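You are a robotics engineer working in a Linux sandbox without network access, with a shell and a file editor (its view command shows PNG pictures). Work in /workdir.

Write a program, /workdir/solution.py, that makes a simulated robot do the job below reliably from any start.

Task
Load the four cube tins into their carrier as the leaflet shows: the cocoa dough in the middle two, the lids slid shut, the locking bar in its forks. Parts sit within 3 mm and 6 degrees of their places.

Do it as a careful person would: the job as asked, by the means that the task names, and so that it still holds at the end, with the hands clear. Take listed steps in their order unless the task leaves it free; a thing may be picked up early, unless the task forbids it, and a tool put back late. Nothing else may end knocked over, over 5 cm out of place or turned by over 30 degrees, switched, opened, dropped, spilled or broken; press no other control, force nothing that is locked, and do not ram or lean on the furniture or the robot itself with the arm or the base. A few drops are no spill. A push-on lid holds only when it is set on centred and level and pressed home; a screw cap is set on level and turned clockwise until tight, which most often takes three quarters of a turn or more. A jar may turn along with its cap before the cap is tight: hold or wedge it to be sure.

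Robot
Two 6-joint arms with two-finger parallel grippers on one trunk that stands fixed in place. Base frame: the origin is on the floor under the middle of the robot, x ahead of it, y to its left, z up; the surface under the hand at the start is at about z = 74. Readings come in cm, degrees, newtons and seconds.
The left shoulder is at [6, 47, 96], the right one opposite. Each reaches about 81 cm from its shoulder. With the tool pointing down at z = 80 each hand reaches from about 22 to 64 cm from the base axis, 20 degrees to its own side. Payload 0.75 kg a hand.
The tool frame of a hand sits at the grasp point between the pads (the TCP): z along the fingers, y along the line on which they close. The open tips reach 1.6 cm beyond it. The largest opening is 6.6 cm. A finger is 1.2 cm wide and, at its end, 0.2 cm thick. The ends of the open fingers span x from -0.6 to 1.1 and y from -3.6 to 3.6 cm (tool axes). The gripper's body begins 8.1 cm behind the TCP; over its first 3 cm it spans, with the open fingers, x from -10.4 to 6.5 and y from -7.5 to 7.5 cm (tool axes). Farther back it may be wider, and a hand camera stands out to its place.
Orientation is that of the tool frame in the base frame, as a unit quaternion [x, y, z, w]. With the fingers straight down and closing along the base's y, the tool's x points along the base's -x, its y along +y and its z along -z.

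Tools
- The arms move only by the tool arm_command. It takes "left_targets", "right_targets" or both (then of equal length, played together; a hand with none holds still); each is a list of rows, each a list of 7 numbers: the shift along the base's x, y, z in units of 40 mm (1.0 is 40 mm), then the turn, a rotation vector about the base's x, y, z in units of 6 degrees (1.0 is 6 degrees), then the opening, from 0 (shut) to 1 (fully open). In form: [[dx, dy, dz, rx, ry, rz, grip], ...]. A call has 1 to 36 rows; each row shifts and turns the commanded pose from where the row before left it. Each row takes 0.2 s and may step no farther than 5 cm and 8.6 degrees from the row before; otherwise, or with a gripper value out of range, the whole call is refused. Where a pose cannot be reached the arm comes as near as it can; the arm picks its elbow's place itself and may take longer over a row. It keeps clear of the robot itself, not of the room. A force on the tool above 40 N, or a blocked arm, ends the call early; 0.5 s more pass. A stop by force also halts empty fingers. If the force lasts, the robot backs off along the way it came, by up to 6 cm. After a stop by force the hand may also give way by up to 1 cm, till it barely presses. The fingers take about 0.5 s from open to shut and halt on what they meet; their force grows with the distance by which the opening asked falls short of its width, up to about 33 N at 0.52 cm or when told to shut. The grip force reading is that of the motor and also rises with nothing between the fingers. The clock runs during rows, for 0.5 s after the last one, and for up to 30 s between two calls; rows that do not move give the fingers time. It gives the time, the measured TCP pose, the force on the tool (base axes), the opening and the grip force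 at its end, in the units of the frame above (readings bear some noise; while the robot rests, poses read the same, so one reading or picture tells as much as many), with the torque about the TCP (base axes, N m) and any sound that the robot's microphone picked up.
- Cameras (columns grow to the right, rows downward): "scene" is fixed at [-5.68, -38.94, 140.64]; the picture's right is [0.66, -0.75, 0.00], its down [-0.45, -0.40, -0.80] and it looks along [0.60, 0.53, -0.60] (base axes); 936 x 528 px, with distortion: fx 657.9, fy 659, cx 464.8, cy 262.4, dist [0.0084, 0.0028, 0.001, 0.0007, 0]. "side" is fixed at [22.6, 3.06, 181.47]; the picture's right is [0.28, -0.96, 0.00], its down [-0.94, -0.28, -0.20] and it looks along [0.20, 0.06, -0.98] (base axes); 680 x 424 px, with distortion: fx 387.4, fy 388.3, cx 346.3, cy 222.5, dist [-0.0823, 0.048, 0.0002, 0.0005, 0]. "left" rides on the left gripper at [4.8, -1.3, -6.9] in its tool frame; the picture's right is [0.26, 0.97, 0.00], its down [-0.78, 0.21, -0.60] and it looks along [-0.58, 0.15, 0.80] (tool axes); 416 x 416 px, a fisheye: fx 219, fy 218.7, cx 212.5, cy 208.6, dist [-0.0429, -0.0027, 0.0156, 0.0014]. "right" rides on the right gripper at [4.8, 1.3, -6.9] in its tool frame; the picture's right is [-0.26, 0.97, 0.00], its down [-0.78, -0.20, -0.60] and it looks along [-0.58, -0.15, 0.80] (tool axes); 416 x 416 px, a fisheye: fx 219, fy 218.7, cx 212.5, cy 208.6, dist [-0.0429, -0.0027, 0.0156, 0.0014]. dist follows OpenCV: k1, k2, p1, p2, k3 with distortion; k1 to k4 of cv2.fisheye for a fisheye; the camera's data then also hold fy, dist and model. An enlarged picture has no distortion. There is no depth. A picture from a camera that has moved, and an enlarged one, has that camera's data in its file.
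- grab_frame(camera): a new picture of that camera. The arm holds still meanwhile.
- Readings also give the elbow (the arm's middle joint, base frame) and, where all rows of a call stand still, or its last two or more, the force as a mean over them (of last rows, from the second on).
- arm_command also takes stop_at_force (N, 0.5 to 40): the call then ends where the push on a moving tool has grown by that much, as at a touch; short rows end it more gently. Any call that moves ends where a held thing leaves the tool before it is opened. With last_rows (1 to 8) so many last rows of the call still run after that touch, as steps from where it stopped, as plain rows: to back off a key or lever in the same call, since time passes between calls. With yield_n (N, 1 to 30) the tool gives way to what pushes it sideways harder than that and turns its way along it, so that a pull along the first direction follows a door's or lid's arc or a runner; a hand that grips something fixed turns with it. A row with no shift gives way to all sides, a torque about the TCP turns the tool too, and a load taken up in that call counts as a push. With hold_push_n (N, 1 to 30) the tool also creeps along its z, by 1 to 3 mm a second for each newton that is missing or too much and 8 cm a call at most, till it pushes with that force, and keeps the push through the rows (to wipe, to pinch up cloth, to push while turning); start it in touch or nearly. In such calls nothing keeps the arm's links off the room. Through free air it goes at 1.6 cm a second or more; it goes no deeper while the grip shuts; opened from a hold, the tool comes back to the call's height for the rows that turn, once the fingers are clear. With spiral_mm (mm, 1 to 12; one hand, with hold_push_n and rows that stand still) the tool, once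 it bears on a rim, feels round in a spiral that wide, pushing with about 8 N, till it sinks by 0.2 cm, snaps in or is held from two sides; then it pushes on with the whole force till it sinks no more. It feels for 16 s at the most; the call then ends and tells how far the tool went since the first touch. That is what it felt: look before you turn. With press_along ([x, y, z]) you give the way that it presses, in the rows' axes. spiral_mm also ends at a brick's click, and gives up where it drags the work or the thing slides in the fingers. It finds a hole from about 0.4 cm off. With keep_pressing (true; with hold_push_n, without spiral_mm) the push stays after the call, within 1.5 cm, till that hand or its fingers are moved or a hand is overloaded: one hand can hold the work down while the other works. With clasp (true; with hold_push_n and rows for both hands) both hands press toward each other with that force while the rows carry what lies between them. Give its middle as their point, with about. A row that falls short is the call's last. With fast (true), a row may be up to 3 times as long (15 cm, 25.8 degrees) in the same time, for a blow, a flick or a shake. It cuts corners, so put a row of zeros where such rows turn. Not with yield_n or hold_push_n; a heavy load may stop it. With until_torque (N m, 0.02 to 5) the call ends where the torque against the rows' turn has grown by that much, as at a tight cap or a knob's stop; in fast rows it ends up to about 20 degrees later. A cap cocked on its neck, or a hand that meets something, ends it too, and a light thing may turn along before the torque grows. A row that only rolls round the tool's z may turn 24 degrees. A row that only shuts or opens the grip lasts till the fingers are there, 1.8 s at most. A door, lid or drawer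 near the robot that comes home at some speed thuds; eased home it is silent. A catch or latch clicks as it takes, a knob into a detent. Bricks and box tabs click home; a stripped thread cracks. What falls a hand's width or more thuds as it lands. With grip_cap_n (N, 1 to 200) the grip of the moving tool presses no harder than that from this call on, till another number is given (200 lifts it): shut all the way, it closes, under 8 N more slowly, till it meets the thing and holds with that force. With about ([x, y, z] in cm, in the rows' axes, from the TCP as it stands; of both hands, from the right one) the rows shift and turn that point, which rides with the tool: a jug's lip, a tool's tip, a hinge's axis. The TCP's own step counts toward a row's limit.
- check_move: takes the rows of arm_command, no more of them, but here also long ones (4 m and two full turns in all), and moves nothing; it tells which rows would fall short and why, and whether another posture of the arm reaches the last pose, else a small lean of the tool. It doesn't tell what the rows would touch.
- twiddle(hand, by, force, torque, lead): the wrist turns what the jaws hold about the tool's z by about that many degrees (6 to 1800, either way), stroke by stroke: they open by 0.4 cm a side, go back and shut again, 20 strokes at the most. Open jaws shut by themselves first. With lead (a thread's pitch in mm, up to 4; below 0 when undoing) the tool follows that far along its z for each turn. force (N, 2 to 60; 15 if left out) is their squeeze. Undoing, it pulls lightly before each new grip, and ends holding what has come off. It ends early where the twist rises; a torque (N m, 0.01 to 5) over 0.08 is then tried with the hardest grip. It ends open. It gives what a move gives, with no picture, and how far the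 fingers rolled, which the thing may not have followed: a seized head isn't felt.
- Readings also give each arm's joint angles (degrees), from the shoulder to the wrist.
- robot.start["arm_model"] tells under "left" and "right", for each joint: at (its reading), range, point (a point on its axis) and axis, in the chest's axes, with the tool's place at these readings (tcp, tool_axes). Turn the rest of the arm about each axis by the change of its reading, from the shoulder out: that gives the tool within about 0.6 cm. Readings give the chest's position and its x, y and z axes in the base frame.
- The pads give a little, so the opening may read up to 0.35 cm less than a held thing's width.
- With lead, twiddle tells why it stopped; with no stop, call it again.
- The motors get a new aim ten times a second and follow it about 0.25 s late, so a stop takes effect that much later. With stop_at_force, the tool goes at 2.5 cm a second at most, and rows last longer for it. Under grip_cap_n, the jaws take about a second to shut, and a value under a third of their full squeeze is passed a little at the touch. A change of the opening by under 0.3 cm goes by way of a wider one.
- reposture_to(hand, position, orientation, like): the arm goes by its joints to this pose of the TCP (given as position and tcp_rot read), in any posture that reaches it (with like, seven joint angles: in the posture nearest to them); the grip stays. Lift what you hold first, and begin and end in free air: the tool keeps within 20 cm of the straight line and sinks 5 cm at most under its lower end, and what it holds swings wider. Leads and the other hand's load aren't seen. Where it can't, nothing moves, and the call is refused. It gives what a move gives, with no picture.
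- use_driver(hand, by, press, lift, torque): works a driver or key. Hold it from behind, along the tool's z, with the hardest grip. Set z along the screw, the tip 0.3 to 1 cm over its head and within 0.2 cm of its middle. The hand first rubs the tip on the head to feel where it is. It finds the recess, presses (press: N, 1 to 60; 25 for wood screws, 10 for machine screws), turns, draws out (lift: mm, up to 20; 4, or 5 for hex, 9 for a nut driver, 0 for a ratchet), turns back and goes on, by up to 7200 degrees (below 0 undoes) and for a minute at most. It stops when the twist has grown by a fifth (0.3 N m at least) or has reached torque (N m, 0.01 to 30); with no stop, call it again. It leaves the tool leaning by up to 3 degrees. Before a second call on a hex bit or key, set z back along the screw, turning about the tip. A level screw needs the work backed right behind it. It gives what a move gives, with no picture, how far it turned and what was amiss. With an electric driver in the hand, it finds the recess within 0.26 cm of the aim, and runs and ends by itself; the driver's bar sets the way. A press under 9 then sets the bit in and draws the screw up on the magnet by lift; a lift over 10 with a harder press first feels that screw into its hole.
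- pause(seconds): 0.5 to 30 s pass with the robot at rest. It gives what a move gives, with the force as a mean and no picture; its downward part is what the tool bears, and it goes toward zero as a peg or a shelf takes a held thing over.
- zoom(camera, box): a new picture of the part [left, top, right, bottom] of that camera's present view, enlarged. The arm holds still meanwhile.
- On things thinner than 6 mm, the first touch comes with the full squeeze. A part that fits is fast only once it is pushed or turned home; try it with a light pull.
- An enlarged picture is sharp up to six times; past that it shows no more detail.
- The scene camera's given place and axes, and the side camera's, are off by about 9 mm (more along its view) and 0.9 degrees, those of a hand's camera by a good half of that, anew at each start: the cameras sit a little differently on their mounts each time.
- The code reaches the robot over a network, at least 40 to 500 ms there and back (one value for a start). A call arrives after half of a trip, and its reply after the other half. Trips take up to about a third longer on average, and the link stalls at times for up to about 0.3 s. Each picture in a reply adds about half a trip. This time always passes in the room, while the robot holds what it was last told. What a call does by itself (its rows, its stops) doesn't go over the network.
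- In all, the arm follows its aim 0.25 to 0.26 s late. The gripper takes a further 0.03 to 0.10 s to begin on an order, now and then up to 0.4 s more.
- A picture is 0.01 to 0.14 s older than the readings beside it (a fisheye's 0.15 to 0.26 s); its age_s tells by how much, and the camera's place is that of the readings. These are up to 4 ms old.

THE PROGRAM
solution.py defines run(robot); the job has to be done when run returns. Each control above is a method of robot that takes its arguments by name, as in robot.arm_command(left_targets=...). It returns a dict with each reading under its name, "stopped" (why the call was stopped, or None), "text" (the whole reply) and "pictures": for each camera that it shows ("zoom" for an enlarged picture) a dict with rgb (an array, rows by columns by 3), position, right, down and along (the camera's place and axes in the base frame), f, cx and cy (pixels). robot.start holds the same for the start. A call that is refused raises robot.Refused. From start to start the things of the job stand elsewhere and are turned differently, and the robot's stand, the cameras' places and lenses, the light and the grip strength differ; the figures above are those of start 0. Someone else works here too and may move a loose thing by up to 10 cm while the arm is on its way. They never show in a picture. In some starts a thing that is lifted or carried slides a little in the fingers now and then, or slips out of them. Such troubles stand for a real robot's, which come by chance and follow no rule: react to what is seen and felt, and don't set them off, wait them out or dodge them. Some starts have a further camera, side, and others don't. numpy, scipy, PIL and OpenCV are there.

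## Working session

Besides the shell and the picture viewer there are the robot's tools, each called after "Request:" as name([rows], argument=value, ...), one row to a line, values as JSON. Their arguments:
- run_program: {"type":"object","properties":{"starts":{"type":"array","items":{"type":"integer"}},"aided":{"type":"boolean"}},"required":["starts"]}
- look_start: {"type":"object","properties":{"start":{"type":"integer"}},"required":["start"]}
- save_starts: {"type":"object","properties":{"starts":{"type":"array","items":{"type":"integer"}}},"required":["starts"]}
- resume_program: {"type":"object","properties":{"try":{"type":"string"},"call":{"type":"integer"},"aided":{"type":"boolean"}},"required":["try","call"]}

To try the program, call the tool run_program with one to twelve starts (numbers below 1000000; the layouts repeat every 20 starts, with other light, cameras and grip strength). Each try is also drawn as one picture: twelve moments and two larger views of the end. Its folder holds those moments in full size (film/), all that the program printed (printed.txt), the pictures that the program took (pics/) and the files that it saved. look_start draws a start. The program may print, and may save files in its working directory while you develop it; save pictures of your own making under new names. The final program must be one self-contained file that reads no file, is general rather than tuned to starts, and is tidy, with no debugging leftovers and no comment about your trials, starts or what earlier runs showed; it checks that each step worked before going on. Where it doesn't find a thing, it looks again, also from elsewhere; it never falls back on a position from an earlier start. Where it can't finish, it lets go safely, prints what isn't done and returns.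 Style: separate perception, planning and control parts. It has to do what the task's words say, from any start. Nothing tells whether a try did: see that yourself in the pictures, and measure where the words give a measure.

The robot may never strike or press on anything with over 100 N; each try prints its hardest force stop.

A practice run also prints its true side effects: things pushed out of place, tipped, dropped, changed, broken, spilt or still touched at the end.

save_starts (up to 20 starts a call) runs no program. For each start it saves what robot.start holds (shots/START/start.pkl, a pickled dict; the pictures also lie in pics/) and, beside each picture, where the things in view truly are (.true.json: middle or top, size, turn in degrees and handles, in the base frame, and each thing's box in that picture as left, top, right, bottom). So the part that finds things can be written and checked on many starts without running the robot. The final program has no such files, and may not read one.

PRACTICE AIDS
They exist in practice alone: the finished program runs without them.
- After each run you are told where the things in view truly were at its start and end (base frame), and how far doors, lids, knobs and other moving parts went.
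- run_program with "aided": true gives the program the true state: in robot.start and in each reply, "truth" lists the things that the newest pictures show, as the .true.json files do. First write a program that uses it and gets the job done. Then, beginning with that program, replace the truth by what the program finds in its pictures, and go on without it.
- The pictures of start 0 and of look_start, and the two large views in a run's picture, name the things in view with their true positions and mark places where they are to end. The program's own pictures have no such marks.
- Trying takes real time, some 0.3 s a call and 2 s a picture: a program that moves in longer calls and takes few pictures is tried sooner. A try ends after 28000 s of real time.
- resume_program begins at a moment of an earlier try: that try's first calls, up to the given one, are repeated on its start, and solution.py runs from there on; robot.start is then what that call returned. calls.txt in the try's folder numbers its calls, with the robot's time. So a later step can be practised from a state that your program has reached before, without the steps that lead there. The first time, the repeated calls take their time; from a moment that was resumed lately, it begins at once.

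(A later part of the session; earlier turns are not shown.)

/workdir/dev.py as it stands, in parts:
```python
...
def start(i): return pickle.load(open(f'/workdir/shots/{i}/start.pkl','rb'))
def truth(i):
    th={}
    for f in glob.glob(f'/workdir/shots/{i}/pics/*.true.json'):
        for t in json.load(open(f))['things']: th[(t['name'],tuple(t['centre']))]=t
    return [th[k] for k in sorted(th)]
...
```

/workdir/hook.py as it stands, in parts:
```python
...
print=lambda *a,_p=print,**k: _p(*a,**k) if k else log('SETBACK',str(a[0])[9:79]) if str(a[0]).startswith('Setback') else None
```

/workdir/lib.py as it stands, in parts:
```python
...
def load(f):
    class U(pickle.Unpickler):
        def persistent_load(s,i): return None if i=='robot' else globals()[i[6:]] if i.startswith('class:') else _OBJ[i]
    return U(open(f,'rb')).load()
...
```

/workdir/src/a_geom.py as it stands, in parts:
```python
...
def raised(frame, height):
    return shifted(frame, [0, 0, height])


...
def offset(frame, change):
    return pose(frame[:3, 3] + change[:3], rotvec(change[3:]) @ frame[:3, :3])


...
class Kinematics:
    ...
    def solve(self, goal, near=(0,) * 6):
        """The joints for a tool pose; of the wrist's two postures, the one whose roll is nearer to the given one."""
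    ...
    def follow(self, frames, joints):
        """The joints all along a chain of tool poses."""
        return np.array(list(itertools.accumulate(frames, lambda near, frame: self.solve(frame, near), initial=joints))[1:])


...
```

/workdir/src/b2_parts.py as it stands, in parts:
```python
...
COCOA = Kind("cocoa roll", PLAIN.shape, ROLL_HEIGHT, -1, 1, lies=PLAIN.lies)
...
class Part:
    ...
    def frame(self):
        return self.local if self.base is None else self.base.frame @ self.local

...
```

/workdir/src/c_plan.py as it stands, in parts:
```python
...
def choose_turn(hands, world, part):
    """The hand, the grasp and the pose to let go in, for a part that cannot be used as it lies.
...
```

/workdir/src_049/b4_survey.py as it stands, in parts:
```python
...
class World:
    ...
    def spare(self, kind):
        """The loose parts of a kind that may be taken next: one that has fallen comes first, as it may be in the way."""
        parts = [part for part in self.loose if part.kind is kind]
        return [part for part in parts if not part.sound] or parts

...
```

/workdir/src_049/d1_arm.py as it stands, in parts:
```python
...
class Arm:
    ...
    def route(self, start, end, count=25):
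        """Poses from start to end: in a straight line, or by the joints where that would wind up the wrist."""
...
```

Request:
run_program(starts=[90,91,93,94,95,96,97,98,99,69], aided=true)

```text
start 90: the program ran to its end; ended at 1298 s after 629 calls; force stops 0; side effects: none; picture: runs/053_start90/film.png
truly, at the start (base frame, cm): tin carrier middle [60.3, 17.3, 77.2], turned -83.0 degrees; cube tin middle [39.6, 37.8, 76.7], turned -88.0 degrees; frozen plain dough roll middle [43.3, 27.7, 76.4], turned -104.0 degrees; sliding lid middle [48.4, -5.6, 75.4], turned -89.0 degrees; cube tin middle [48.2, 38.6, 76.7], turned -85.0 degrees; frozen cocoa dough roll middle [40.0, 14.1, 76.4], turned -34.0 degrees; sliding lid middle [46.6, -17.0, 75.4], turned -117.0 degrees; cube tin middle [63.4, 40.8, 76.7], turned -103.0 degrees; frozen cocoa dough roll middle [38.4, 7.3, 76.4], turned 36.0 degrees; sliding lid middle [56.7, -5.6, 75.4], turned -91.0 degrees; cube tin middle [69.7, 49.7, 76.7], turned -100.0 degrees; frozen plain dough roll middle [41.7, 20.9, 76.4], turned 106.0 degrees; sliding lid middle [57.6, -14.7, 75.4], turned -74.0 degrees; locking bar middle [70.3, 15.2, 74.8], turned -90.0 degrees; dough tray middle [40.8, 17.5, 74.4], turned -104.0 degrees; valve cage middle [46.5, -28.5, 75.5], turned -90.0 degrees
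truly, at the end (base frame, cm): tin carrier middle [57.8, 18.3, 77.2], turned -91.0 degrees; cube tin middle [58.3, 14.5, 77.1], turned -91.0 degrees; frozen plain dough roll middle [58.2, 6.8, 76.7], turned -106.0 degrees; sliding lid middle [58.0, 6.8, 80.5], turned -92.0 degrees; cube tin middle [58.2, 6.9, 77.1], turned -91.0 degrees; frozen cocoa dough roll middle [58.2, 14.5, 76.7], turned -60.0 degrees; sliding lid middle [58.3, 22.1, 80.5], turned -89.0 degrees; cube tin middle [58.5, 22.1, 77.1], turned -91.0 degrees; frozen cocoa dough roll middle [58.4, 22.1, 76.7], turned 10.0 degrees; sliding lid middle [58.2, 14.4, 80.5], turned -91.0 degrees; cube tin middle [58.7, 29.7, 77.1], turned -91.0 degrees; frozen plain dough roll middle [58.7, 29.6, 76.7], turned 80.0 degrees; sliding lid middle [58.6, 29.6, 80.5], turned -91.0 degrees; locking bar middle [54.7, 18.5, 79.2], turned -91.0 degrees; valve cage middle [46.5, -28.5, 75.5], turned -90.0 degrees; filling spout middle [45.9, -40.7, 76.7], turned -90.0 degrees

start 91: the program ran to its end; ended at 1657 s after 786 calls; force stops 0; side effects: none; picture: runs/053_start91/film.png
truly, at the start (base frame, cm): tin carrier middle [56.6, 17.2, 77.2], turned -88.0 degrees; cube tin middle [39.9, 36.1, 76.7], turned -83.0 degrees; frozen plain dough roll middle [41.3, 25.8, 76.4], turned -80.0 degrees; sliding lid middle [41.7, -5.8, 75.4], turned -97.0 degrees; cube tin middle [48.2, 48.9, 76.7], turned -95.0 degrees; frozen cocoa dough roll middle [43.7, 12.0, 76.4], turned -10.0 degrees; sliding lid middle [40.7, -16.5, 75.4], turned -104.0 degrees; cube tin middle [51.2, 39.5, 76.7], turned -93.0 degrees; frozen cocoa dough roll middle [44.9, 5.1, 76.4], turned 60.0 degrees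; sliding lid middle [59.9, -5.8, 75.4], turned -87.0 degrees; cube tin middle [69.0, 46.3, 76.7], turned -112.0 degrees; frozen plain dough roll middle [42.5, 18.9, 76.4], turned 130.0 degrees; sliding lid middle [68.3, -14.7, 75.4], turned -80.0 degrees; locking bar middle [67.4, 12.6, 74.8], turned -92.0 degrees; dough tray middle [43.1, 15.5, 74.4], turned -80.0 degrees; valve cage middle [46.5, -28.5, 75.5], turned -90.0 degrees
truly, at the end (base frame, cm): tin carrier middle [56.7, 17.2, 77.2], turned -88.0 degrees; cube tin middle [57.6, 5.8, 77.1], turned -88.0 degrees; frozen plain dough roll middle [57.7, 5.7, 76.7], turned -81.0 degrees; sliding lid middle [57.5, 5.7, 80.5], turned -88.0 degrees; cube tin middle [57.2, 21.0, 77.1], turned -88.0 degrees; frozen cocoa dough roll middle [57.4, 13.3, 76.7], turned -34.0 degrees; sliding lid middle [57.2, 13.4, 80.5], turned -86.0 degrees; cube tin middle [57.4, 13.4, 77.1], turned -88.0 degrees; frozen cocoa dough roll middle [57.1, 21.1, 76.7], turned 35.0 degrees; sliding lid middle [56.9, 21.0, 80.5], turned -88.0 degrees; cube tin middle [56.9, 28.5, 77.1], turned -88.0 degrees; frozen plain dough roll middle [56.8, 28.6, 76.7], turned 110.0 degrees; sliding lid middle [56.8, 28.5, 80.5], turned -88.0 degrees; locking bar middle [53.5, 17.2, 79.2], turned -88.0 degrees; valve cage middle [46.5, -28.5, 75.5], turned -90.0 degrees; filling spout middle [45.9, -40.7, 76.7], turned -90.0 degrees

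start 93: the program ran to its end; ended at 1084 s after 575 calls; force stops 0; side effects: none; picture: runs/053_start93/film.png
truly, at the start (base frame, cm): tin carrier middle [62.0, 17.1, 77.2], turned -88.0 degrees; cube tin middle [44.6, 38.0, 76.7], turned -63.0 degrees; frozen plain dough roll middle [44.1, 26.2, 76.4], turned -97.0 degrees; sliding lid middle [39.5, -5.9, 75.4], turned -103.0 degrees; cube tin middle [45.6, 48.3, 76.7], turned -74.0 degrees; frozen cocoa dough roll middle [42.4, 12.3, 76.4], turned -27.0 degrees; sliding lid middle [40.4, -15.0, 75.4], turned -92.0 degrees; cube tin middle [64.5, 40.5, 76.7], turned -79.0 degrees; frozen cocoa dough roll middle [41.5, 5.3, 76.4], turned 43.0 degrees; sliding lid middle [51.4, -5.7, 75.4], turned -84.0 degrees; cube tin middle [57.0, 51.4, 76.7], turned -114.0 degrees; frozen plain dough roll middle [43.3, 19.2, 76.4], turned 113.0 degrees; sliding lid middle [66.8, -10.0, 75.4], turned -67.0 degrees; locking bar middle [70.1, 17.5, 74.8], turned -87.0 degrees; dough tray middle [42.8, 15.8, 74.4], turned -97.0 degrees; valve cage middle [46.5, -28.5, 75.5], turned -90.0 degrees
truly, at the end (base frame, cm): tin carrier middle [59.7, 18.0, 77.2], turned -96.0 degrees; cube tin middle [59.1, 6.7, 77.1], turned -96.0 degrees; frozen plain dough roll middle [59.0, 6.8, 76.7], turned -148.0 degrees; sliding lid middle [58.9, 6.8, 80.5], turned -96.0 degrees; cube tin middle [59.9, 14.2, 77.1], turned -96.0 degrees; frozen cocoa dough roll middle [59.8, 14.2, 76.7], turned -58.0 degrees; sliding lid middle [60.6, 21.7, 80.5], turned -95.0 degrees; cube tin middle [61.4, 29.3, 77.1], turned -96.0 degrees; frozen cocoa dough roll middle [60.6, 21.8, 76.7], turned 12.0 degrees; sliding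 lid middle [59.8, 14.1, 80.5], turned -96.0 degrees; cube tin middle [60.7, 21.7, 77.1], turned -96.0 degrees; frozen plain dough roll middle [61.3, 29.4, 76.7], turned 83.0 degrees; sliding lid middle [61.3, 29.3, 80.5], turned -96.0 degrees; locking bar middle [56.5, 18.5, 79.2], turned -96.0 degrees; valve cage middle [46.5, -28.5, 75.5], turned -90.0 degrees; filling spout middle [45.9, -40.7, 76.7], turned -90.0 degrees

start 94: the program ran to its end; ended at 1133 s after 566 calls; force stops 0; side effects: none; picture: runs/053_start94/film.png
truly, at the start (base frame, cm): tin carrier middle [62.6, 17.1, 77.2], turned -87.0 degrees; cube tin middle [40.6, 40.1, 76.7], turned -73.0 degrees; frozen plain dough roll middle [37.2, 29.2, 76.4], turned -74.0 degrees; sliding lid middle [47.7, -2.3, 75.4], turned -96.0 degrees; cube tin middle [47.6, 54.0, 76.7], turned -79.0 degrees; frozen cocoa dough roll middle [41.1, 15.8, 76.4], turned -4.0 degrees; sliding lid middle [38.0, -9.3, 75.4], turned -118.0 degrees; cube tin middle [58.4, 39.7, 76.7], turned -84.0 degrees; frozen cocoa dough roll middle [43.1, 9.1, 76.4], turned 66.0 degrees; sliding lid middle [59.4, -5.8, 75.4], turned -81.0 degrees; cube tin middle [59.7, 51.8, 76.7], turned -84.0 degrees; frozen plain dough roll middle [39.2, 22.5, 76.4], turned 136.0 degrees; sliding lid middle [49.7, -11.0, 75.4], turned -91.0 degrees; locking bar middle [70.4, 22.5, 74.8], turned -90.0 degrees; dough tray middle [40.1, 19.2, 74.4], turned -74.0 degrees; valve cage middle [46.5, -28.5, 75.5], turned -90.0 degrees
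truly, at the end (base frame, cm): tin carrier middle [60.2, 17.9, 77.2], turned -95.0 degrees; cube tin middle [59.8, 6.4, 77.1], turned -95.0 degrees; frozen plain dough roll middle [59.8, 6.4, 76.7], turned -124.0 degrees; sliding lid middle [60.4, 13.9, 80.5], turned -95.0 degrees; cube tin middle [60.5, 14.0, 77.1], turned -95.0 degrees; frozen cocoa dough roll middle [60.5, 14.0, 76.7], turned -33.0 degrees; sliding lid middle [59.7, 6.4, 80.5], turned -95.0 degrees; cube tin middle [61.8, 29.1, 77.1], turned 175.0 degrees; frozen cocoa dough roll middle [61.1, 21.7, 76.7], turned 36.0 degrees; sliding lid middle [61.7, 29.1, 80.5], turned -95.0 degrees; cube tin middle [61.1, 21.6, 77.1], turned -95.0 degrees; frozen plain dough roll middle [61.7, 29.1, 76.7], turned 106.0 degrees; sliding lid middle [61.0, 21.6, 80.5], turned -95.0 degrees; locking bar middle [57.0, 18.2, 79.2], turned -95.0 degrees; valve cage middle [46.5, -28.5, 75.5], turned -90.0 degrees; filling spout middle [45.9, -40.7, 76.7], turned -90.0 degrees

start 95: the program ran to its end; ended at 1264 s after 675 calls; force stops 0; side effects: none; picture: runs/053_start95/film.png
truly, at the start (base frame, cm): tin carrier middle [56.3, 17.4, 77.2], turned -85.0 degrees; cube tin middle [42.7, 36.3, 76.7], turned -80.0 degrees; frozen plain dough roll middle [42.4, 25.0, 76.4], turned -102.0 degrees; sliding lid middle [43.3, -6.9, 75.4], turned -96.0 degrees; cube tin middle [47.7, 52.1, 76.7], turned -124.0 degrees; frozen cocoa dough roll middle [39.4, 11.3, 76.4], turned -32.0 degrees; sliding lid middle [40.5, -17.1, 75.4], turned -121.0 degrees; cube tin middle [65.5, 43.6, 76.7], turned -70.0 degrees; frozen cocoa dough roll middle [37.9, 4.5, 76.4], turned 38.0 degrees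; sliding lid middle [55.9, -6.7, 75.4], turned -88.0 degrees; cube tin middle [58.6, 52.9, 76.7], turned -64.0 degrees; frozen plain dough roll middle [40.9, 18.2, 76.4], turned 108.0 degrees; sliding lid middle [54.9, -15.6, 75.4], turned -95.0 degrees; locking bar middle [67.1, 12.6, 74.8], turned -84.0 degrees; valve cage middle [46.5, -28.5, 75.5], turned -90.0 degrees; dough tray middle [40.1, 14.7, 74.4], turned -102.0 degrees
truly, at the end (base frame, cm): tin carrier middle [56.4, 17.3, 77.2], turned -85.0 degrees; cube tin middle [58.0, 5.9, 77.1], turned -85.0 degrees; frozen plain dough roll middle [58.0, 6.0, 76.7], turned -123.0 degrees; sliding lid middle [57.9, 5.9, 80.5], turned -85.0 degrees; cube tin middle [57.4, 13.5, 77.1], turned -85.0 degrees; frozen cocoa dough roll middle [57.3, 13.5, 76.7], turned -52.0 degrees; sliding lid middle [57.3, 13.4, 80.5], turned -85.0 degrees; cube tin middle [56.0, 28.7, 77.1], turned -85.0 degrees; frozen cocoa dough roll middle [56.7, 21.0, 76.7], turned 19.0 degrees; sliding lid middle [56.5, 21.1, 80.5], turned -84.0 degrees; cube tin middle [56.7, 21.1, 77.1], turned -85.0 degrees; frozen plain dough roll middle [55.9, 28.7, 76.7], turned 88.0 degrees; sliding lid middle [55.9, 28.6, 80.5], turned -85.0 degrees; locking bar middle [53.2, 17.0, 79.2], turned -85.0 degrees; valve cage middle [46.5, -28.5, 75.5], turned -90.0 degrees; filling spout middle [45.9, -40.7, 76.7], turned -90.0 degrees

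start 96: the program ran to its end; ended at 1196 s after 632 calls; force stops 0; side effects: none; picture: runs/053_start96/film.png
truly, at the start (base frame, cm): tin carrier middle [56.7, 16.8, 77.2], turned -90.0 degrees; cube tin middle [47.4, 38.2, 76.7], turned -83.0 degrees; frozen plain dough roll middle [38.5, 24.2, 76.4], turned -71.0 degrees; sliding lid middle [45.2, -7.3, 75.4], turned -89.0 degrees; cube tin middle [43.6, 50.1, 76.7], turned -114.0 degrees; frozen cocoa dough roll middle [42.9, 10.9, 76.4], turned -1.0 degrees; sliding lid middle [35.2, -11.9, 75.4], turned -103.0 degrees; cube tin middle [65.6, 44.9, 76.7], turned -93.0 degrees; frozen cocoa dough roll middle [45.2, 4.3, 76.4], turned 69.0 degrees; sliding lid middle [55.8, -6.6, 75.4], turned -100.0 degrees; cube tin middle [55.1, 53.1, 76.7], turned -82.0 degrees; frozen plain dough roll middle [40.7, 17.5, 76.4], turned 139.0 degrees; sliding lid middle [66.1, -15.0, 75.4], turned -82.0 degrees; locking bar middle [64.3, 9.6, 74.8], turned -88.0 degrees; valve cage middle [46.5, -28.5, 75.5], turned -90.0 degrees; dough tray middle [41.8, 14.2, 74.4], turned -71.0 degrees
truly, at the end (base frame, cm): tin carrier middle [56.7, 16.8, 77.2], turned -90.0 degrees; cube tin middle [57.3, 13.0, 77.1], turned -90.0 degrees; frozen plain dough roll middle [57.3, 5.4, 76.7], turned -117.0 degrees; sliding lid middle [57.2, 12.9, 80.5], turned -90.0 degrees; cube tin middle [57.3, 5.4, 77.1], turned -91.0 degrees; frozen cocoa dough roll middle [57.3, 12.9, 76.7], turned -26.0 degrees; sliding lid middle [57.1, 5.4, 80.5], turned -92.0 degrees; cube tin middle [57.4, 28.2, 77.1], turned -90.0 degrees; frozen cocoa dough roll middle [57.4, 20.7, 76.7], turned 43.0 degrees; sliding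 lid middle [57.2, 20.6, 80.5], turned -88.0 degrees; cube tin middle [57.4, 20.6, 77.1], turned -90.0 degrees; frozen plain dough roll middle [57.2, 28.2, 76.7], turned 114.0 degrees; sliding lid middle [57.3, 28.2, 80.5], turned -90.0 degrees; locking bar middle [53.5, 16.9, 79.2], turned -90.0 degrees; valve cage middle [46.5, -28.5, 75.5], turned -90.0 degrees; filling spout middle [45.9, -40.7, 76.7], turned -90.0 degrees

start 97: the program ran to its end; ended at 1401 s after 739 calls; force stops 0; side effects: none; picture: runs/053_start97/film.png
truly, at the start (base frame, cm): tin carrier middle [61.1, 16.8, 77.2], turned -91.0 degrees; cube tin middle [40.2, 37.5, 76.7], turned -97.0 degrees; frozen plain dough roll middle [44.9, 25.0, 76.4], turned -106.0 degrees; sliding lid middle [43.2, -5.6, 75.4], turned -81.0 degrees; cube tin middle [44.3, 51.8, 76.7], turned -68.0 degrees; frozen cocoa dough roll middle [41.1, 11.5, 76.4], turned -36.0 degrees; sliding lid middle [45.6, -18.2, 75.4], turned -105.0 degrees; cube tin middle [64.8, 40.2, 76.7], turned -90.0 degrees; frozen cocoa dough roll middle [39.2, 4.8, 76.4], turned 34.0 degrees; sliding lid middle [63.2, -5.6, 75.4], turned -90.0 degrees; cube tin middle [62.0, 48.8, 76.7], turned -84.0 degrees; frozen plain dough roll middle [43.0, 18.3, 76.4], turned 104.0 degrees; sliding lid middle [67.3, -18.5, 75.4], turned -92.0 degrees; locking bar middle [71.3, 26.2, 74.8], turned -89.0 degrees; valve cage middle [46.5, -28.5, 75.5], turned -90.0 degrees; dough tray middle [42.1, 14.9, 74.4], turned -106.0 degrees
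truly, at the end (base frame, cm): tin carrier middle [59.5, 17.6, 77.2], turned -96.0 degrees; cube tin middle [59.7, 13.7, 77.1], turned -96.0 degrees; frozen plain dough roll middle [58.8, 6.1, 76.7], turned -112.0 degrees; sliding lid middle [58.8, 6.1, 80.5], turned -96.0 degrees; cube tin middle [60.5, 21.3, 77.1], turned -96.0 degrees; frozen cocoa dough roll middle [59.7, 13.6, 76.7], turned -66.0 degrees; sliding lid middle [59.6, 13.7, 80.5], turned -96.0 degrees; cube tin middle [61.3, 28.9, 77.1], turned -97.0 degrees; frozen cocoa dough roll middle [60.5, 21.6, 76.7], turned 2.0 degrees; sliding lid middle [60.3, 21.4, 80.5], turned -97.0 degrees; cube tin middle [58.9, 6.1, 77.1], turned -96.0 degrees; frozen plain dough roll middle [61.3, 28.9, 76.7], turned 72.0 degrees; sliding lid middle [61.2, 29.0, 80.5], turned -97.0 degrees; locking bar middle [56.4, 18.0, 79.2], turned -96.0 degrees; valve cage middle [46.5, -28.5, 75.5], turned -90.0 degrees; filling spout middle [45.9, -40.7, 76.7], turned -90.0 degrees

start 98: the program ran to its end; ended at 1316 s after 735 calls; force stops 0; side effects: none; picture: runs/053_start98/film.png
truly, at the start (base frame, cm): tin carrier middle [56.4, 17.2, 77.2], turned -95.0 degrees; cube tin middle [41.2, 38.0, 76.7], turned -68.0 degrees; frozen plain dough roll middle [40.3, 25.2, 76.4], turned -92.0 degrees; sliding lid middle [41.2, -6.3, 75.4], turned -90.0 degrees; cube tin middle [39.7, 50.7, 76.7], turned -122.0 degrees; frozen cocoa dough roll middle [39.9, 11.2, 76.4], turned -22.0 degrees; sliding lid middle [47.2, -17.5, 75.4], turned -85.0 degrees; cube tin middle [65.1, 44.1, 76.7], turned -113.0 degrees; frozen cocoa dough roll middle [39.8, 4.2, 76.4], turned 48.0 degrees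; sliding lid middle [54.0, -6.6, 75.4], turned -84.0 degrees; cube tin middle [54.6, 44.2, 76.7], turned -105.0 degrees; frozen plain dough roll middle [40.1, 18.2, 76.4], turned 118.0 degrees; sliding lid middle [59.1, -17.1, 75.4], turned -97.0 degrees; locking bar middle [67.2, 12.6, 74.8], turned -88.0 degrees; valve cage middle [46.5, -28.5, 75.5], turned -90.0 degrees; dough tray middle [40.0, 14.7, 74.4], turned -92.0 degrees
truly, at the end (base frame, cm): tin carrier middle [56.5, 17.1, 77.2], turned -95.0 degrees; cube tin middle [56.8, 13.2, 77.1], turned -95.0 degrees; frozen plain dough roll middle [56.2, 5.7, 76.7], turned -119.0 degrees; sliding lid middle [56.1, 5.6, 80.5], turned -95.0 degrees; cube tin middle [56.2, 5.7, 77.1], turned -95.0 degrees; frozen cocoa dough roll middle [56.7, 13.3, 76.7], turned -51.0 degrees; sliding lid middle [57.3, 20.9, 80.5], turned -93.0 degrees; cube tin middle [58.0, 28.5, 77.1], turned -95.0 degrees; frozen cocoa dough roll middle [57.3, 21.0, 76.7], turned 16.0 degrees; sliding lid middle [56.7, 13.2, 80.5], turned -95.0 degrees; cube tin middle [57.4, 20.8, 77.1], turned -94.0 degrees; frozen plain dough roll middle [58.0, 28.6, 76.7], turned 89.0 degrees; sliding lid middle [57.9, 28.4, 80.5], turned -95.0 degrees; locking bar middle [53.4, 17.4, 79.2], turned -95.0 degrees; valve cage middle [46.5, -28.5, 75.5], turned -90.0 degrees; filling spout middle [45.9, -40.7, 76.7], turned -90.0 degrees

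start 99: the program ran to its end; ended at 1452 s after 682 calls; force stops 0; side effects: none; picture: runs/053_start99/film.png
truly, at the start (base frame, cm): tin carrier middle [61.1, 16.7, 77.2], turned -91.0 degrees; cube tin middle [45.2, 38.5, 76.7], turned -78.0 degrees; frozen plain dough roll middle [46.0, 27.7, 76.4], turned -79.0 degrees; sliding lid middle [42.7, -4.5, 75.4], turned -104.0 degrees; cube tin middle [35.3, 38.6, 76.7], turned -71.0 degrees; frozen cocoa dough roll middle [48.7, 13.9, 76.4], turned -9.0 degrees; sliding lid middle [46.4, -16.6, 75.4], turned -100.0 degrees; cube tin middle [58.3, 39.0, 76.7], turned -87.0 degrees; frozen cocoa dough roll middle [50.0, 7.0, 76.4], turned 61.0 degrees; sliding lid middle [58.2, -6.2, 75.4], turned -92.0 degrees; cube tin middle [56.8, 51.5, 76.7], turned -81.0 degrees; frozen plain dough roll middle [47.4, 20.8, 76.4], turned 131.0 degrees; sliding lid middle [61.5, -17.4, 75.4], turned -97.0 degrees; locking bar middle [69.7, 14.4, 74.8], turned -94.0 degrees; dough tray middle [48.0, 17.3, 74.4], turned -79.0 degrees; valve cage middle [46.5, -28.5, 75.5], turned -90.0 degrees
truly, at the end (base frame, cm): tin carrier middle [60.4, 16.9, 77.2], turned -93.0 degrees; cube tin middle [60.8, 13.0, 77.1], turned -93.0 degrees; frozen plain dough roll middle [60.3, 5.4, 76.7], turned -81.0 degrees; sliding lid middle [60.3, 5.3, 80.5], turned -93.0 degrees; cube tin middle [60.4, 5.4, 77.1], turned -3.0 degrees; frozen cocoa dough roll middle [60.8, 13.0, 76.7], turned -37.0 degrees; sliding lid middle [61.1, 20.5, 80.5], turned -93.0 degrees; cube tin middle [61.6, 28.2, 77.1], turned -93.0 degrees; frozen cocoa dough roll middle [61.1, 20.6, 76.7], turned 32.0 degrees; sliding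 lid middle [60.7, 12.9, 80.5], turned -93.0 degrees; cube tin middle [61.2, 20.6, 77.1], turned -93.0 degrees; frozen plain dough roll middle [61.5, 28.2, 76.7], turned 103.0 degrees; sliding lid middle [61.5, 28.1, 80.5], turned -93.0 degrees; locking bar middle [57.2, 17.0, 79.2], turned -93.0 degrees; valve cage middle [46.5, -28.5, 75.5], turned -90.0 degrees; filling spout middle [45.9, -40.7, 76.7], turned -90.0 degrees

start 69: the program ran to its end; ended at 2291 s after 1221 calls; force stops 0; side effects: none; picture: runs/053_start69/film.png
truly, at the start (base frame, cm): tin carrier middle [56.8, 17.6, 77.2], turned -97.0 degrees; cube tin middle [46.0, 39.2, 76.7], turned -91.0 degrees; frozen plain dough roll middle [43.6, 29.7, 76.4], turned -100.0 degrees; sliding lid middle [37.3, -2.1, 75.4], turned -92.0 degrees; cube tin middle [47.9, 54.1, 76.7], turned -84.0 degrees; frozen cocoa dough roll middle [41.3, 15.9, 76.4], turned -30.0 degrees; sliding lid middle [38.3, -15.0, 75.4], turned -91.0 degrees; cube tin middle [61.0, 40.6, 76.7], turned -104.0 degrees; frozen cocoa dough roll middle [40.1, 9.0, 76.4], turned 40.0 degrees; sliding lid middle [55.4, -5.2, 75.4], turned -87.0 degrees; cube tin middle [60.0, 53.5, 76.7], turned -122.0 degrees; frozen plain dough roll middle [42.5, 22.8, 76.4], turned 110.0 degrees; sliding lid middle [65.4, -15.5, 75.4], turned -75.0 degrees; locking bar middle [67.4, 18.6, 74.8], turned -93.0 degrees; dough tray middle [41.9, 19.4, 74.4], turned -100.0 degrees; valve cage middle [46.5, -28.5, 75.5], turned -90.0 degrees
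truly, at the end (base frame, cm): tin carrier middle [56.9, 17.6, 77.2], turned -97.0 degrees; cube tin middle [56.2, 6.1, 77.1], turned -97.0 degrees; frozen plain dough roll middle [56.1, 6.2, 76.7], turned -131.0 degrees; sliding lid middle [56.1, 6.1, 80.5], turned -97.0 degrees; cube tin middle [57.1, 13.7, 77.1], turned -97.0 degrees; frozen cocoa dough roll middle [56.9, 13.8, 76.7], turned 16.0 degrees; sliding lid middle [56.9, 13.6, 80.5], turned -96.0 degrees; cube tin middle [58.8, 28.8, 77.1], turned -97.0 degrees; sliding lid middle [57.7, 21.4, 80.5], turned -95.0 degrees; cube tin middle [57.9, 21.3, 77.1], turned -96.0 degrees; frozen plain dough roll middle [58.6, 28.8, 76.7], turned 78.0 degrees; sliding lid middle [58.7, 28.7, 80.5], turned -97.0 degrees; locking bar middle [53.8, 18.0, 79.2], turned -97.0 degrees; valve cage middle [46.5, -28.5, 75.5], turned -90.0 degrees; filling spout middle [45.9, -40.7, 76.7], turned -90.0 degrees; valve ball middle [48.5, -36.1, 75.5], turned -90.0 degrees
```

```bash
cd /workdir; ./sb 053; ./dr 053 1 | grep ' T ' | sed 's/ T [-0-9,]*//g'; python3 t80.py 053
```

```text
start69 208 roll5: stopped in row 17 (left hand): held thing left tool; comma | 214 start_afresh5: cocoa roll slipped out of fingers. | 248 turn_over5: left hand did not get where it was sent. | 282 turn_over5: left hand did not get where it was sent. | 316 turn_over5: left hand did not get where it was sent. | 1090 close_tin11: left hand does not line up with tin. | 1221 lock12: == end 13 0 2291.3 2232
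start90 629 lock12: == end 13 0 1297.8 1493
start91 95 tin1: tin is not where it was. | 407 close_tin9: lid slipped out of fingers. | 408 start_afresh9: stopped in row 1 (left hand): held thing left tool; comman | 451 close_tin9: stopped in row 9 (left hand): held thing left tool; comman | 457 start_afresh9: lid slipped out of fingers. | 550 close_tin10: stopped in row 8 (left hand): held thing left tool; comman | 556 start_afresh10: lid slipped out of fingers. | 632 relay_lid11: stopped in row 14 (right hand): held thing left tool; comm | 634 start_afresh11: lid slipped out of fingers. | 786 lock12: == end 13 0 1656.4 1846
start93 575 lock12: == end 13 0 1083.6 1266
start94 566 lock12: == end 13 0 1133.3 1297
start95 675 lock12: == end 13 0 1263.9 1519
start96 632 lock12: == end 13 0 1196.2 1367
start97 583 relay_lid11: stopped in row 19 (right hand): held thing left tool; comm | 585 start_afresh11: lid slipped out of fingers. | 739 lock12: == end 13 0 1400.8 1592
start98 38 fetch_bar0: stopped in row 8 (left hand): held thing left tool; comman | 44 start_afresh0: bar slipped out of fingers. | 641 lock12: stopped in row 9 (left hand): held thing left tool; comman | 647 start_afresh12: bar slipped out of fingers. | 735 lock12: == end 13 0 1316.2 1555
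start99 512 relay_lid11: lid is not where it was. | 682 lock12: == end 13 0 1451.5 1657
69/1: C 20,1 (9,11) | -18,1>-13,3,-3 C 26,6 (9,11) | -34,-4>-36,-1,-2 C -9,7 (-11,9)
69/2: C -21,34 (-34,36) | 15,-32>21,-36,-4 C 16,6 (10,1) | -15,-4>-7,-11,2 C 21,-3 (10,1) | -28,7>-32,15,-3 C -10,9 (-22,18)
90/2: C -1,-16 (-10,-20) | 1,14>1,11,-3 C -3,-1 (-10,0)
91/1: C -16,2 (-20,11) | 14,-2>26,-12,0 C 3,-6 (0,0)
93/1: C -21,5 (-22,18) | 18,-6>15,-9,2 C 0,-2 (0,0)
94/1: C -14,10 (-11,9) | 12,-10>16,-12,-1 C 6,0 (-1,10)
95/1: C 12,-14 (-1,-10) | -12,12>-19,16,0 C 2,-3 (0,0)
95/2: C -10,14 (-18,22) | 10,-12>25,-17,1 C 16,-1 (10,-1) | -14,0>-21,9,0 C 7,5 (-10,1)
95/3: C -33,-12 (-41,-6) | 29,14>40,18,-3 C 1,0 (-10,1)
96/0: C -54,50 (-61,49) | 48,-46>47,-49,1 C 3,1 (0,0)
96/1: C -26,-15 (-30,-10) | 23,14>24,13,2 C 2,-9 (0,0)
96/3: C -36,-6 (-40,0) | 32,5>42,2,-1 C -10,-2 (-20,0)
97/0: C -18,6 (-21,8) | 15,-7>14,-11,0 C -4,-3 (0,0)
97/3: C 8,-15 (1,-10) | -6,14>-12,30,1 C -8,19 (-12,19) | 6,-18>-11,-37,-4 C 11,-4 (10,1)
98/0: C 39,-7 (41,-7) | -35,9>-32,7,-4 C 30,-12 (31,-8) | -35,17>-42,28,-6 C 3,0 (0,0)
98/3: C 14,-7 (0,0) | -12,8>-12,4,-2 C 2,11 (-11,9)
99/2: C -21,10 (-21,19) | 18,-10>23,-9,-3 C -10,7 (-20,9)
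99/3: C 12,-13 (10,-9) | -10,12>-18,13,1 C 2,4 (-11,9)
runs/053_start90 3 seen [ 0.07 -0.08] then [0. 0.] end [ 0.1 -0.1] in pocket [ 0.2  -0.18]
runs/053_start97 1 seen [ 0.09 -0.11] then [0. 0.] end [ 0.01 -0.1 ] in pocket [ 0.21 -0.15]
runs/053_start98 2 seen [-0.13  0.07] then [-0.22  0.18] end [-0.21  0.18] in pocket [-0.14  0.15]
40 {'name': 'tin carrier', 'centre': [60.4, 16.9, 77.2], 'size': [34.4, 8.7, 6.4], 'yaw': -93.0, 'tilt': 0, 'foot_top_z': [74.0, 80.4]}
seen [-0.01  0.01] [0.07 0.06]
tin0 [0.02 0.02] [0.08 0.05]
tin1 [ 0.12 -0.04] [0.05 0.05]
roll-tin0 [-0.07  0.05] [0.09 0.06]
roll-tin1 [-0.08  0.03] [0.08 0.08]
roll0 [-0.05  0.07] [0.11 0.08]
roll1 [ 0.05 -0.01] [0.09 0.1 ]
```

```bash
cd /workdir && python3 - <<'E'
import json,numpy as np
last=None
for l in open('runs/053_start97/truth.jsonl'):
    n,T=json.loads(l)
    g=lambda key:[(t['centre'][:2],t['yaw'],t['tilt']) for t in T if key in t['name'] and np.hypot(t['centre'][0]-60.5,t['centre'][1]-21.4)<1]
    cur=(g('roll'),g('cube tin'))
    if cur[0] and cur[1] and cur!=last: print(n,cur); last=cur
E
grep "CONFIRM cocoa\|== " runs/053_start97/log.txt | sed -n '9,30p' | cut -c1-110; grep "== \|TURN\|STRAY\|SETBACK" runs/053_start69/log.txt | sed 's/ real.*//' | cut -c1-120 | sed -n '9,200p' | grep -v start_afresh
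```

```text
299 ([([59.9, 21.4], 4.0, 1)], [([60.2, 21.4], -96.0, 0)])
301 ([([59.9, 21.3], 4.0, 1)], [([60.2, 21.4], -96.0, 0)])
303 ([([60.2, 21.4], 4.0, 0)], [([60.2, 21.4], -96.0, 0)])
305 ([([60.1, 21.6], 4.0, 0)], [([60.2, 21.4], -96.0, 0)])
461 ([([60.2, 21.6], 4.0, 0)], [([60.2, 21.4], -95.0, 0)])
563 ([([60.2, 21.5], 4.0, 0)], [([60.2, 21.4], -95.0, 0)])
565 ([([60.2, 21.5], 4.0, 0)], [([60.3, 21.3], -95.0, 0)])
729 ([([60.5, 21.6], 2.0, 0)], [([60.5, 21.3], -96.0, 0)])
[166] == load_tin 3 t 395.5 real 628
[188] == load_roll 4 t 429.2 real 660
[249] == load_roll 5 t 527.4 real 746
[282] CONFIRM cocoa roll [ 0.09 -0.11  0.00  0.00 -0.00 -0.00] true [ 0.00  0.00 -0.40] 0
[282] == load_roll 6 t 585.8 real 800
[308] CONFIRM cocoa roll [-0.00  0.11 -0.00  0.00 -0.00  0.00] true [-0.12  0.19 -0.40] 0
[308] == load_roll 7 t 630.3 real 837
[412] == relay_lid 8 t 768.4 real 955
[434] == close_tin 8 t 807.1 real 987
[464] == relay_lid 9 t 853.8 real 1033
[484] == close_tin 9 t 891.2 real 1062
[514] == relay_lid 10 t 939.5 real 1115
[536] == close_tin 10 t 982.9 real 1145
[568] == relay_lid 11 t 1033.6 real 1198
[583] == start_afresh 11 t 1062.3 real 1221
[585] == start_afresh 11 t 1063.5 real 1222
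[616] == relay_lid 11 t 1162.0 real 1314
[638] == close_tin 11 t 1201.4 real 1372
[670] == lock 12 t 1252.9 real 1436
[739] == end 13 0 1400.8 1592
[148] == load_tin 3 t 336.2
[170] == load_roll 4 t 367.4
[194] == load_roll 5 t 406.1
[208] SETBACK stopped in row 17 (left hand): the held thing left the tool; the comma
[214] SETBACK the cocoa roll slipped out of the fingers.
[244] STRAY cocoa roll [50.73 12.46 76.38] lean 73 sup 0.71 true [50.8, 12.5, 76.0] 101
[245] == turn_over 5 t 510.2
[245] TURN left lean 73 -> 24 tilt 6 -> 44 [37.31 45.50]
[248] SETBACK the left hand did not get where it was sent.
[278] STRAY cocoa roll [50.77 12.45 76.35] lean 73 sup 0.70 true [50.8, 12.5, 76.0] 101
[279] == turn_over 5 t 599.7
[279] TURN left lean 73 -> 24 tilt 5 -> 44 [39.81 40.50]
[282] SETBACK the left hand did not get where it was sent.
[312] STRAY cocoa roll [50.75 12.49 76.40] lean 73 sup 0.69 true [50.8, 12.5, 76.0] 101
[313] == turn_over 5 t 684.1
[313] TURN left lean 73 -> 24 tilt 6 -> 44 [32.20 22.59]
[316] SETBACK the left hand did not get where it was sent.
[346] STRAY cocoa roll [50.76 12.48 76.37] lean 73 sup 0.69 true [50.8, 12.5, 76.0] 101
[347] == turn_over 5 t 771.0
[347] TURN left lean 73 -> 24 tilt 5 -> 44 [60.80 47.59]
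[396] STRAY cocoa roll [60.23 47.45 76.35] lean 174 sup 0.81 true [60.3, 47.6, 75.9] 174
[397] == turn_over 5 t 882.2
[397] TURN left lean 174 -> 114 tilt 18 -> 42 [48.33 53.00]
[444] STRAY cocoa roll [47.75 53.03 75.98] lean 94 sup 0.76 true [47.6, 53.1, 75.8] 90
[445] == turn_over 5 t 993.8
[445] TURN left lean 90 -> 90 tilt 2 -> 2 [51.00 53.00]
[494] STRAY cocoa roll [48.81 52.96 76.01] lean 96 sup 0.76 true [48.6, 53.1, 75.8] 90
[495] == turn_over 5 t 1095.2
[495] TURN left lean 96 -> 90 tilt 5 -> 2 [51.00 53.00]
[542] STRAY cocoa roll [48.91 53.09 75.97] lean 96 sup 0.76 true [48.7, 53.2, 75.8] 90
[543] == turn_over 5 t 1191.9
[543] TURN left lean 96 -> 90 tilt 4 -> 2 [51.00 53.00]
[590] STRAY cocoa roll [48.82 53.05 76.02] lean 95 sup 0.77 true [48.7, 53.2, 75.8] 90
[591] == turn_over 5 t 1289.4
[591] TURN left lean 90 -> 24 tilt 22 -> 44 [49.70 53.41]
[638] STRAY cocoa roll [49.94 53.52 76.07] lean 2 sup 0.82 true [49.9, 53.6, 76.0] 0
[639] == load_roll 5 t 1391.4
[734] == load_roll 6 t 1510.7
[877] == load_roll 7 t 1680.9
[911] == close_tin 8 t 1738.8
[941] == relay_lid 9 t 1779.3
[961] == close_tin 9 t 1813.9
[993] == relay_lid 10 t 1863.1
[1015] == close_tin 10 t 1902.2
[1041] == relay_lid 11 t 1942.0
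[1061] == close_tin 11 t 1980.4
[1090] SETBACK the left hand does not line up with the tin.
[1127] STRAY lid [45.84 -4.03 74.56] lean 0 sup 0.72 true [45.9, -3.9, 75.4] 0
[1128] == close_tin 11 t 2122.4
[1156] == lock 12 t 2165.7
[1221] == end 13 0 2291.3 2232
```

```bash
cd /workdir && export OMP_NUM_THREADS=1 OPENBLAS_NUM_THREADS=1 && sed -n '/^246 /,/^249 /p' runs/053_start69/calls.txt | cut -c1-200; ./lg 053_start69 1072 1090 | cut -c1-200; cat > t81.py <<'E'
from lib import *
for n in (245,347):
    job=load(f'runs/053_start69/state{n}.pkl')[1]; W=job.world; h=job.left
    part=W.spare(COCOA)[0]; hand,g,place=choose_turn((h,job.right),W,part); goal=raised(part.frame@g.tool,g.depth+3)
    print(goal[:3,3],h.kinematics.solve(offset(goal,-h.error)),h.joints)
    path=h.route(h.tool,goal); print(h.kinematics.follow([offset(f,-h.error) for f in path],h.joints)[::6])
E
python3 t81.py; sed -n '/^class Kinematics/,/^class View/p' src/a_geom.py | grep -n "def at_ease" -A4; python3 -c "
from dev import *
print([j['range'] for j in start(0)['arm_model']['left']['joints']])"
```

```text
246 511.6 s arm_command
247 518.3 s arm_command
248 519.1 s arm_command
249 520.3 s arm_command
053_start69
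[1072] l grip .0 -> 2.67
[1076] l tin .73 load [-6.22 -.35 9.12 -.50 .39 .41] .80 true [-6.38 -.50 9.25] 0
[1078] l tin .70 load [-6.20 -.11 5.99 .62 .29 .11] .70 true [-6.13 -.12 5.95] 0
[1080] l tin .71 load [-6.27 .03 5.79 .01 -.47 .61] .74 true [-6.03 -.14 5.55] 1
[1082] l tin .68 load [-5.66 -.17 5.51 -.54 -.16 -.43] .75 true [-5.72 -.14 5.45] 1
[1084] l tin .72 load [-6.39 .08 5.68 -.02 .17 .83] .77 true [-6.13 -.15 5.45] 1
[1086] l tin .70 load [-5.74 -.12 5.40 -.28 .04 -.50] .75 true [-5.72 -.15 5.35] 1
[1088] l tin .73 load [-6.29 .12 5.74 .33 -.16 .55] .75 true [-6.03 -.14 5.55] 0
[1090] l tin .70 load [-5.65 -.21 5.44 -.31 .05 -.70] .75 true [-5.71 -.24 5.35] 1
[1090] SETBACK the left hand does not line up with the tin.
[1090] == start_afresh 11 t 2028.1 real 1980
[ 50.40  12.40  83.32] [  38.10   57.67   39.88   -0.02   88.45 -146.12] [ 12.46 -15.55 120.83  -3.66  64.33  13.40]
[[  12.46  -15.54  120.82   -3.66   64.33   13.39]
 [  26.56   -0.05  112.38  -11.56   62.65   75.21]
 [  33.48   18.18   95.26  -11.46   68.76  125.74]
 [  36.44   36.64   72.08   -6.25   77.64  170.03]
 [  38.10   57.67   39.88   -0.02   88.45 -146.12]]
[ 51.32  12.43  83.22] [ 36.48  58.26  38.86   2.93  87.28  30.95] [ 10.83 -15.69 120.78  -0.44  64.46  10.61]
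[[ 10.83 -15.69 120.78  -0.44  64.46  10.60]
 [ 21.57  -0.26 112.03  -1.37  61.81  20.54]
 [ 28.46  16.25  97.56  -0.53  63.60  25.84]
 [ 33.13  34.08  76.31   1.09  70.60  28.70]
 [ 36.48  58.26  38.86   2.93  87.28  30.95]]
44:    def at_ease(self, joints):
45-        """Whether the joints are well within their ranges."""
46-        margins = [5, 2, 5, 40, 5, 12]
47-        return ((joints > self.limits[:, 0] + margins) & (joints < self.limits[:, 1] - margins)).all()
48-Traceback (most recent call last):
  File "<string>", line 3, in <module>
    print([j['range'] for j in start(0)['arm_model']['left']['joints']])
                               ~~~~~~~~~~~~~~~~~~~~~~~~~~~~~^^^^^^^^^^
KeyError: 'joints'
```

```bash
cd /workdir && ./lg 053_start69 1078 1090 1 | cut -c1-200; cat runs/04[589]*/log.txt runs/05[0-3]*/log.txt | grep SETBACK | sed 's/.*SETBACK //; s/row [0-9]*/row/; s/\.$//' | cut -c1-60 | sort | uniq -c | sort -rn
```

```text
053_start69
[1078] l tin {58.8 28.8 -6.8 sh .29 de [-.19 .48 -.04] } .70 load [-6.20 -.11 5.99 .62 .29 .11] .70 true [-6.13 -.12 5.95] 0
[1080] l tin {59.0 28.5 -7.1 sh .28 de [.00 .71 -.33] } .71 load [-6.27 .03 5.79 .01 -.47 .61] .74 true [-6.03 -.14 5.55] 1
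[1082] l tin {58.7 28.8 -6.4 sh .30 de [-.16 .29 -.10] } .68 load [-5.66 -.17 5.51 -.54 -.16 -.43] .75 true [-5.72 -.14 5.45] 1
[1084] l tin {59.0 28.6 -7.0 sh .28 de [-.01 .56 -.09] } .72 load [-6.39 .08 5.68 -.02 .17 .83] .77 true [-6.13 -.15 5.45] 1
[1086] l tin {58.8 28.8 -6.5 sh .29 de [-.19 .42 .00] } .70 load [-5.74 -.12 5.40 -.28 .04 -.50] .75 true [-5.72 -.15 5.35] 1
[1088] l tin {59.0 28.5 -7.1 sh .28 de [.02 .58 -.26] } .73 load [-6.29 .12 5.74 .33 -.16 .55] .75 true [-6.03 -.14 5.55] 0
[1090] l tin {58.7 28.8 -6.5 sh .29 de [-.18 .42 -.04] } .70 load [-5.65 -.21 5.44 -.31 .05 -.70] .75 true [-5.71 -.24 5.35] 1
[1090] SETBACK the left hand does not line up with the tin.
[1090] == start_afresh 11 t 2028.1 real 1980
     17 stopped in row (left hand): the held thing left the tool; th
     12 the lid slipped out of the fingers
     10 the fingers did not close on the carrier
      9 the tin is not where it was
      8 the lid is not where it was
      8 the carrier is not where it was
      8 the bar slipped out of the fingers
      4 there is no lid that the hands can take
      4 injected drop
      3 the left hand did not get where it was sent
      3 the cocoa roll slipped out of the fingers
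      3 stopped in row (right hand): the held thing left the tool; t
      2 the plain roll has turned too far in the fingers
      2 the bar does not go into its forks
      1 there is no plain roll that the hands can take
      1 the tin slipped out of the fingers
      1 the plain roll does not sit right
      1 the left hand does not line up with the tin
      1 the bar is not seen in the fingers
```

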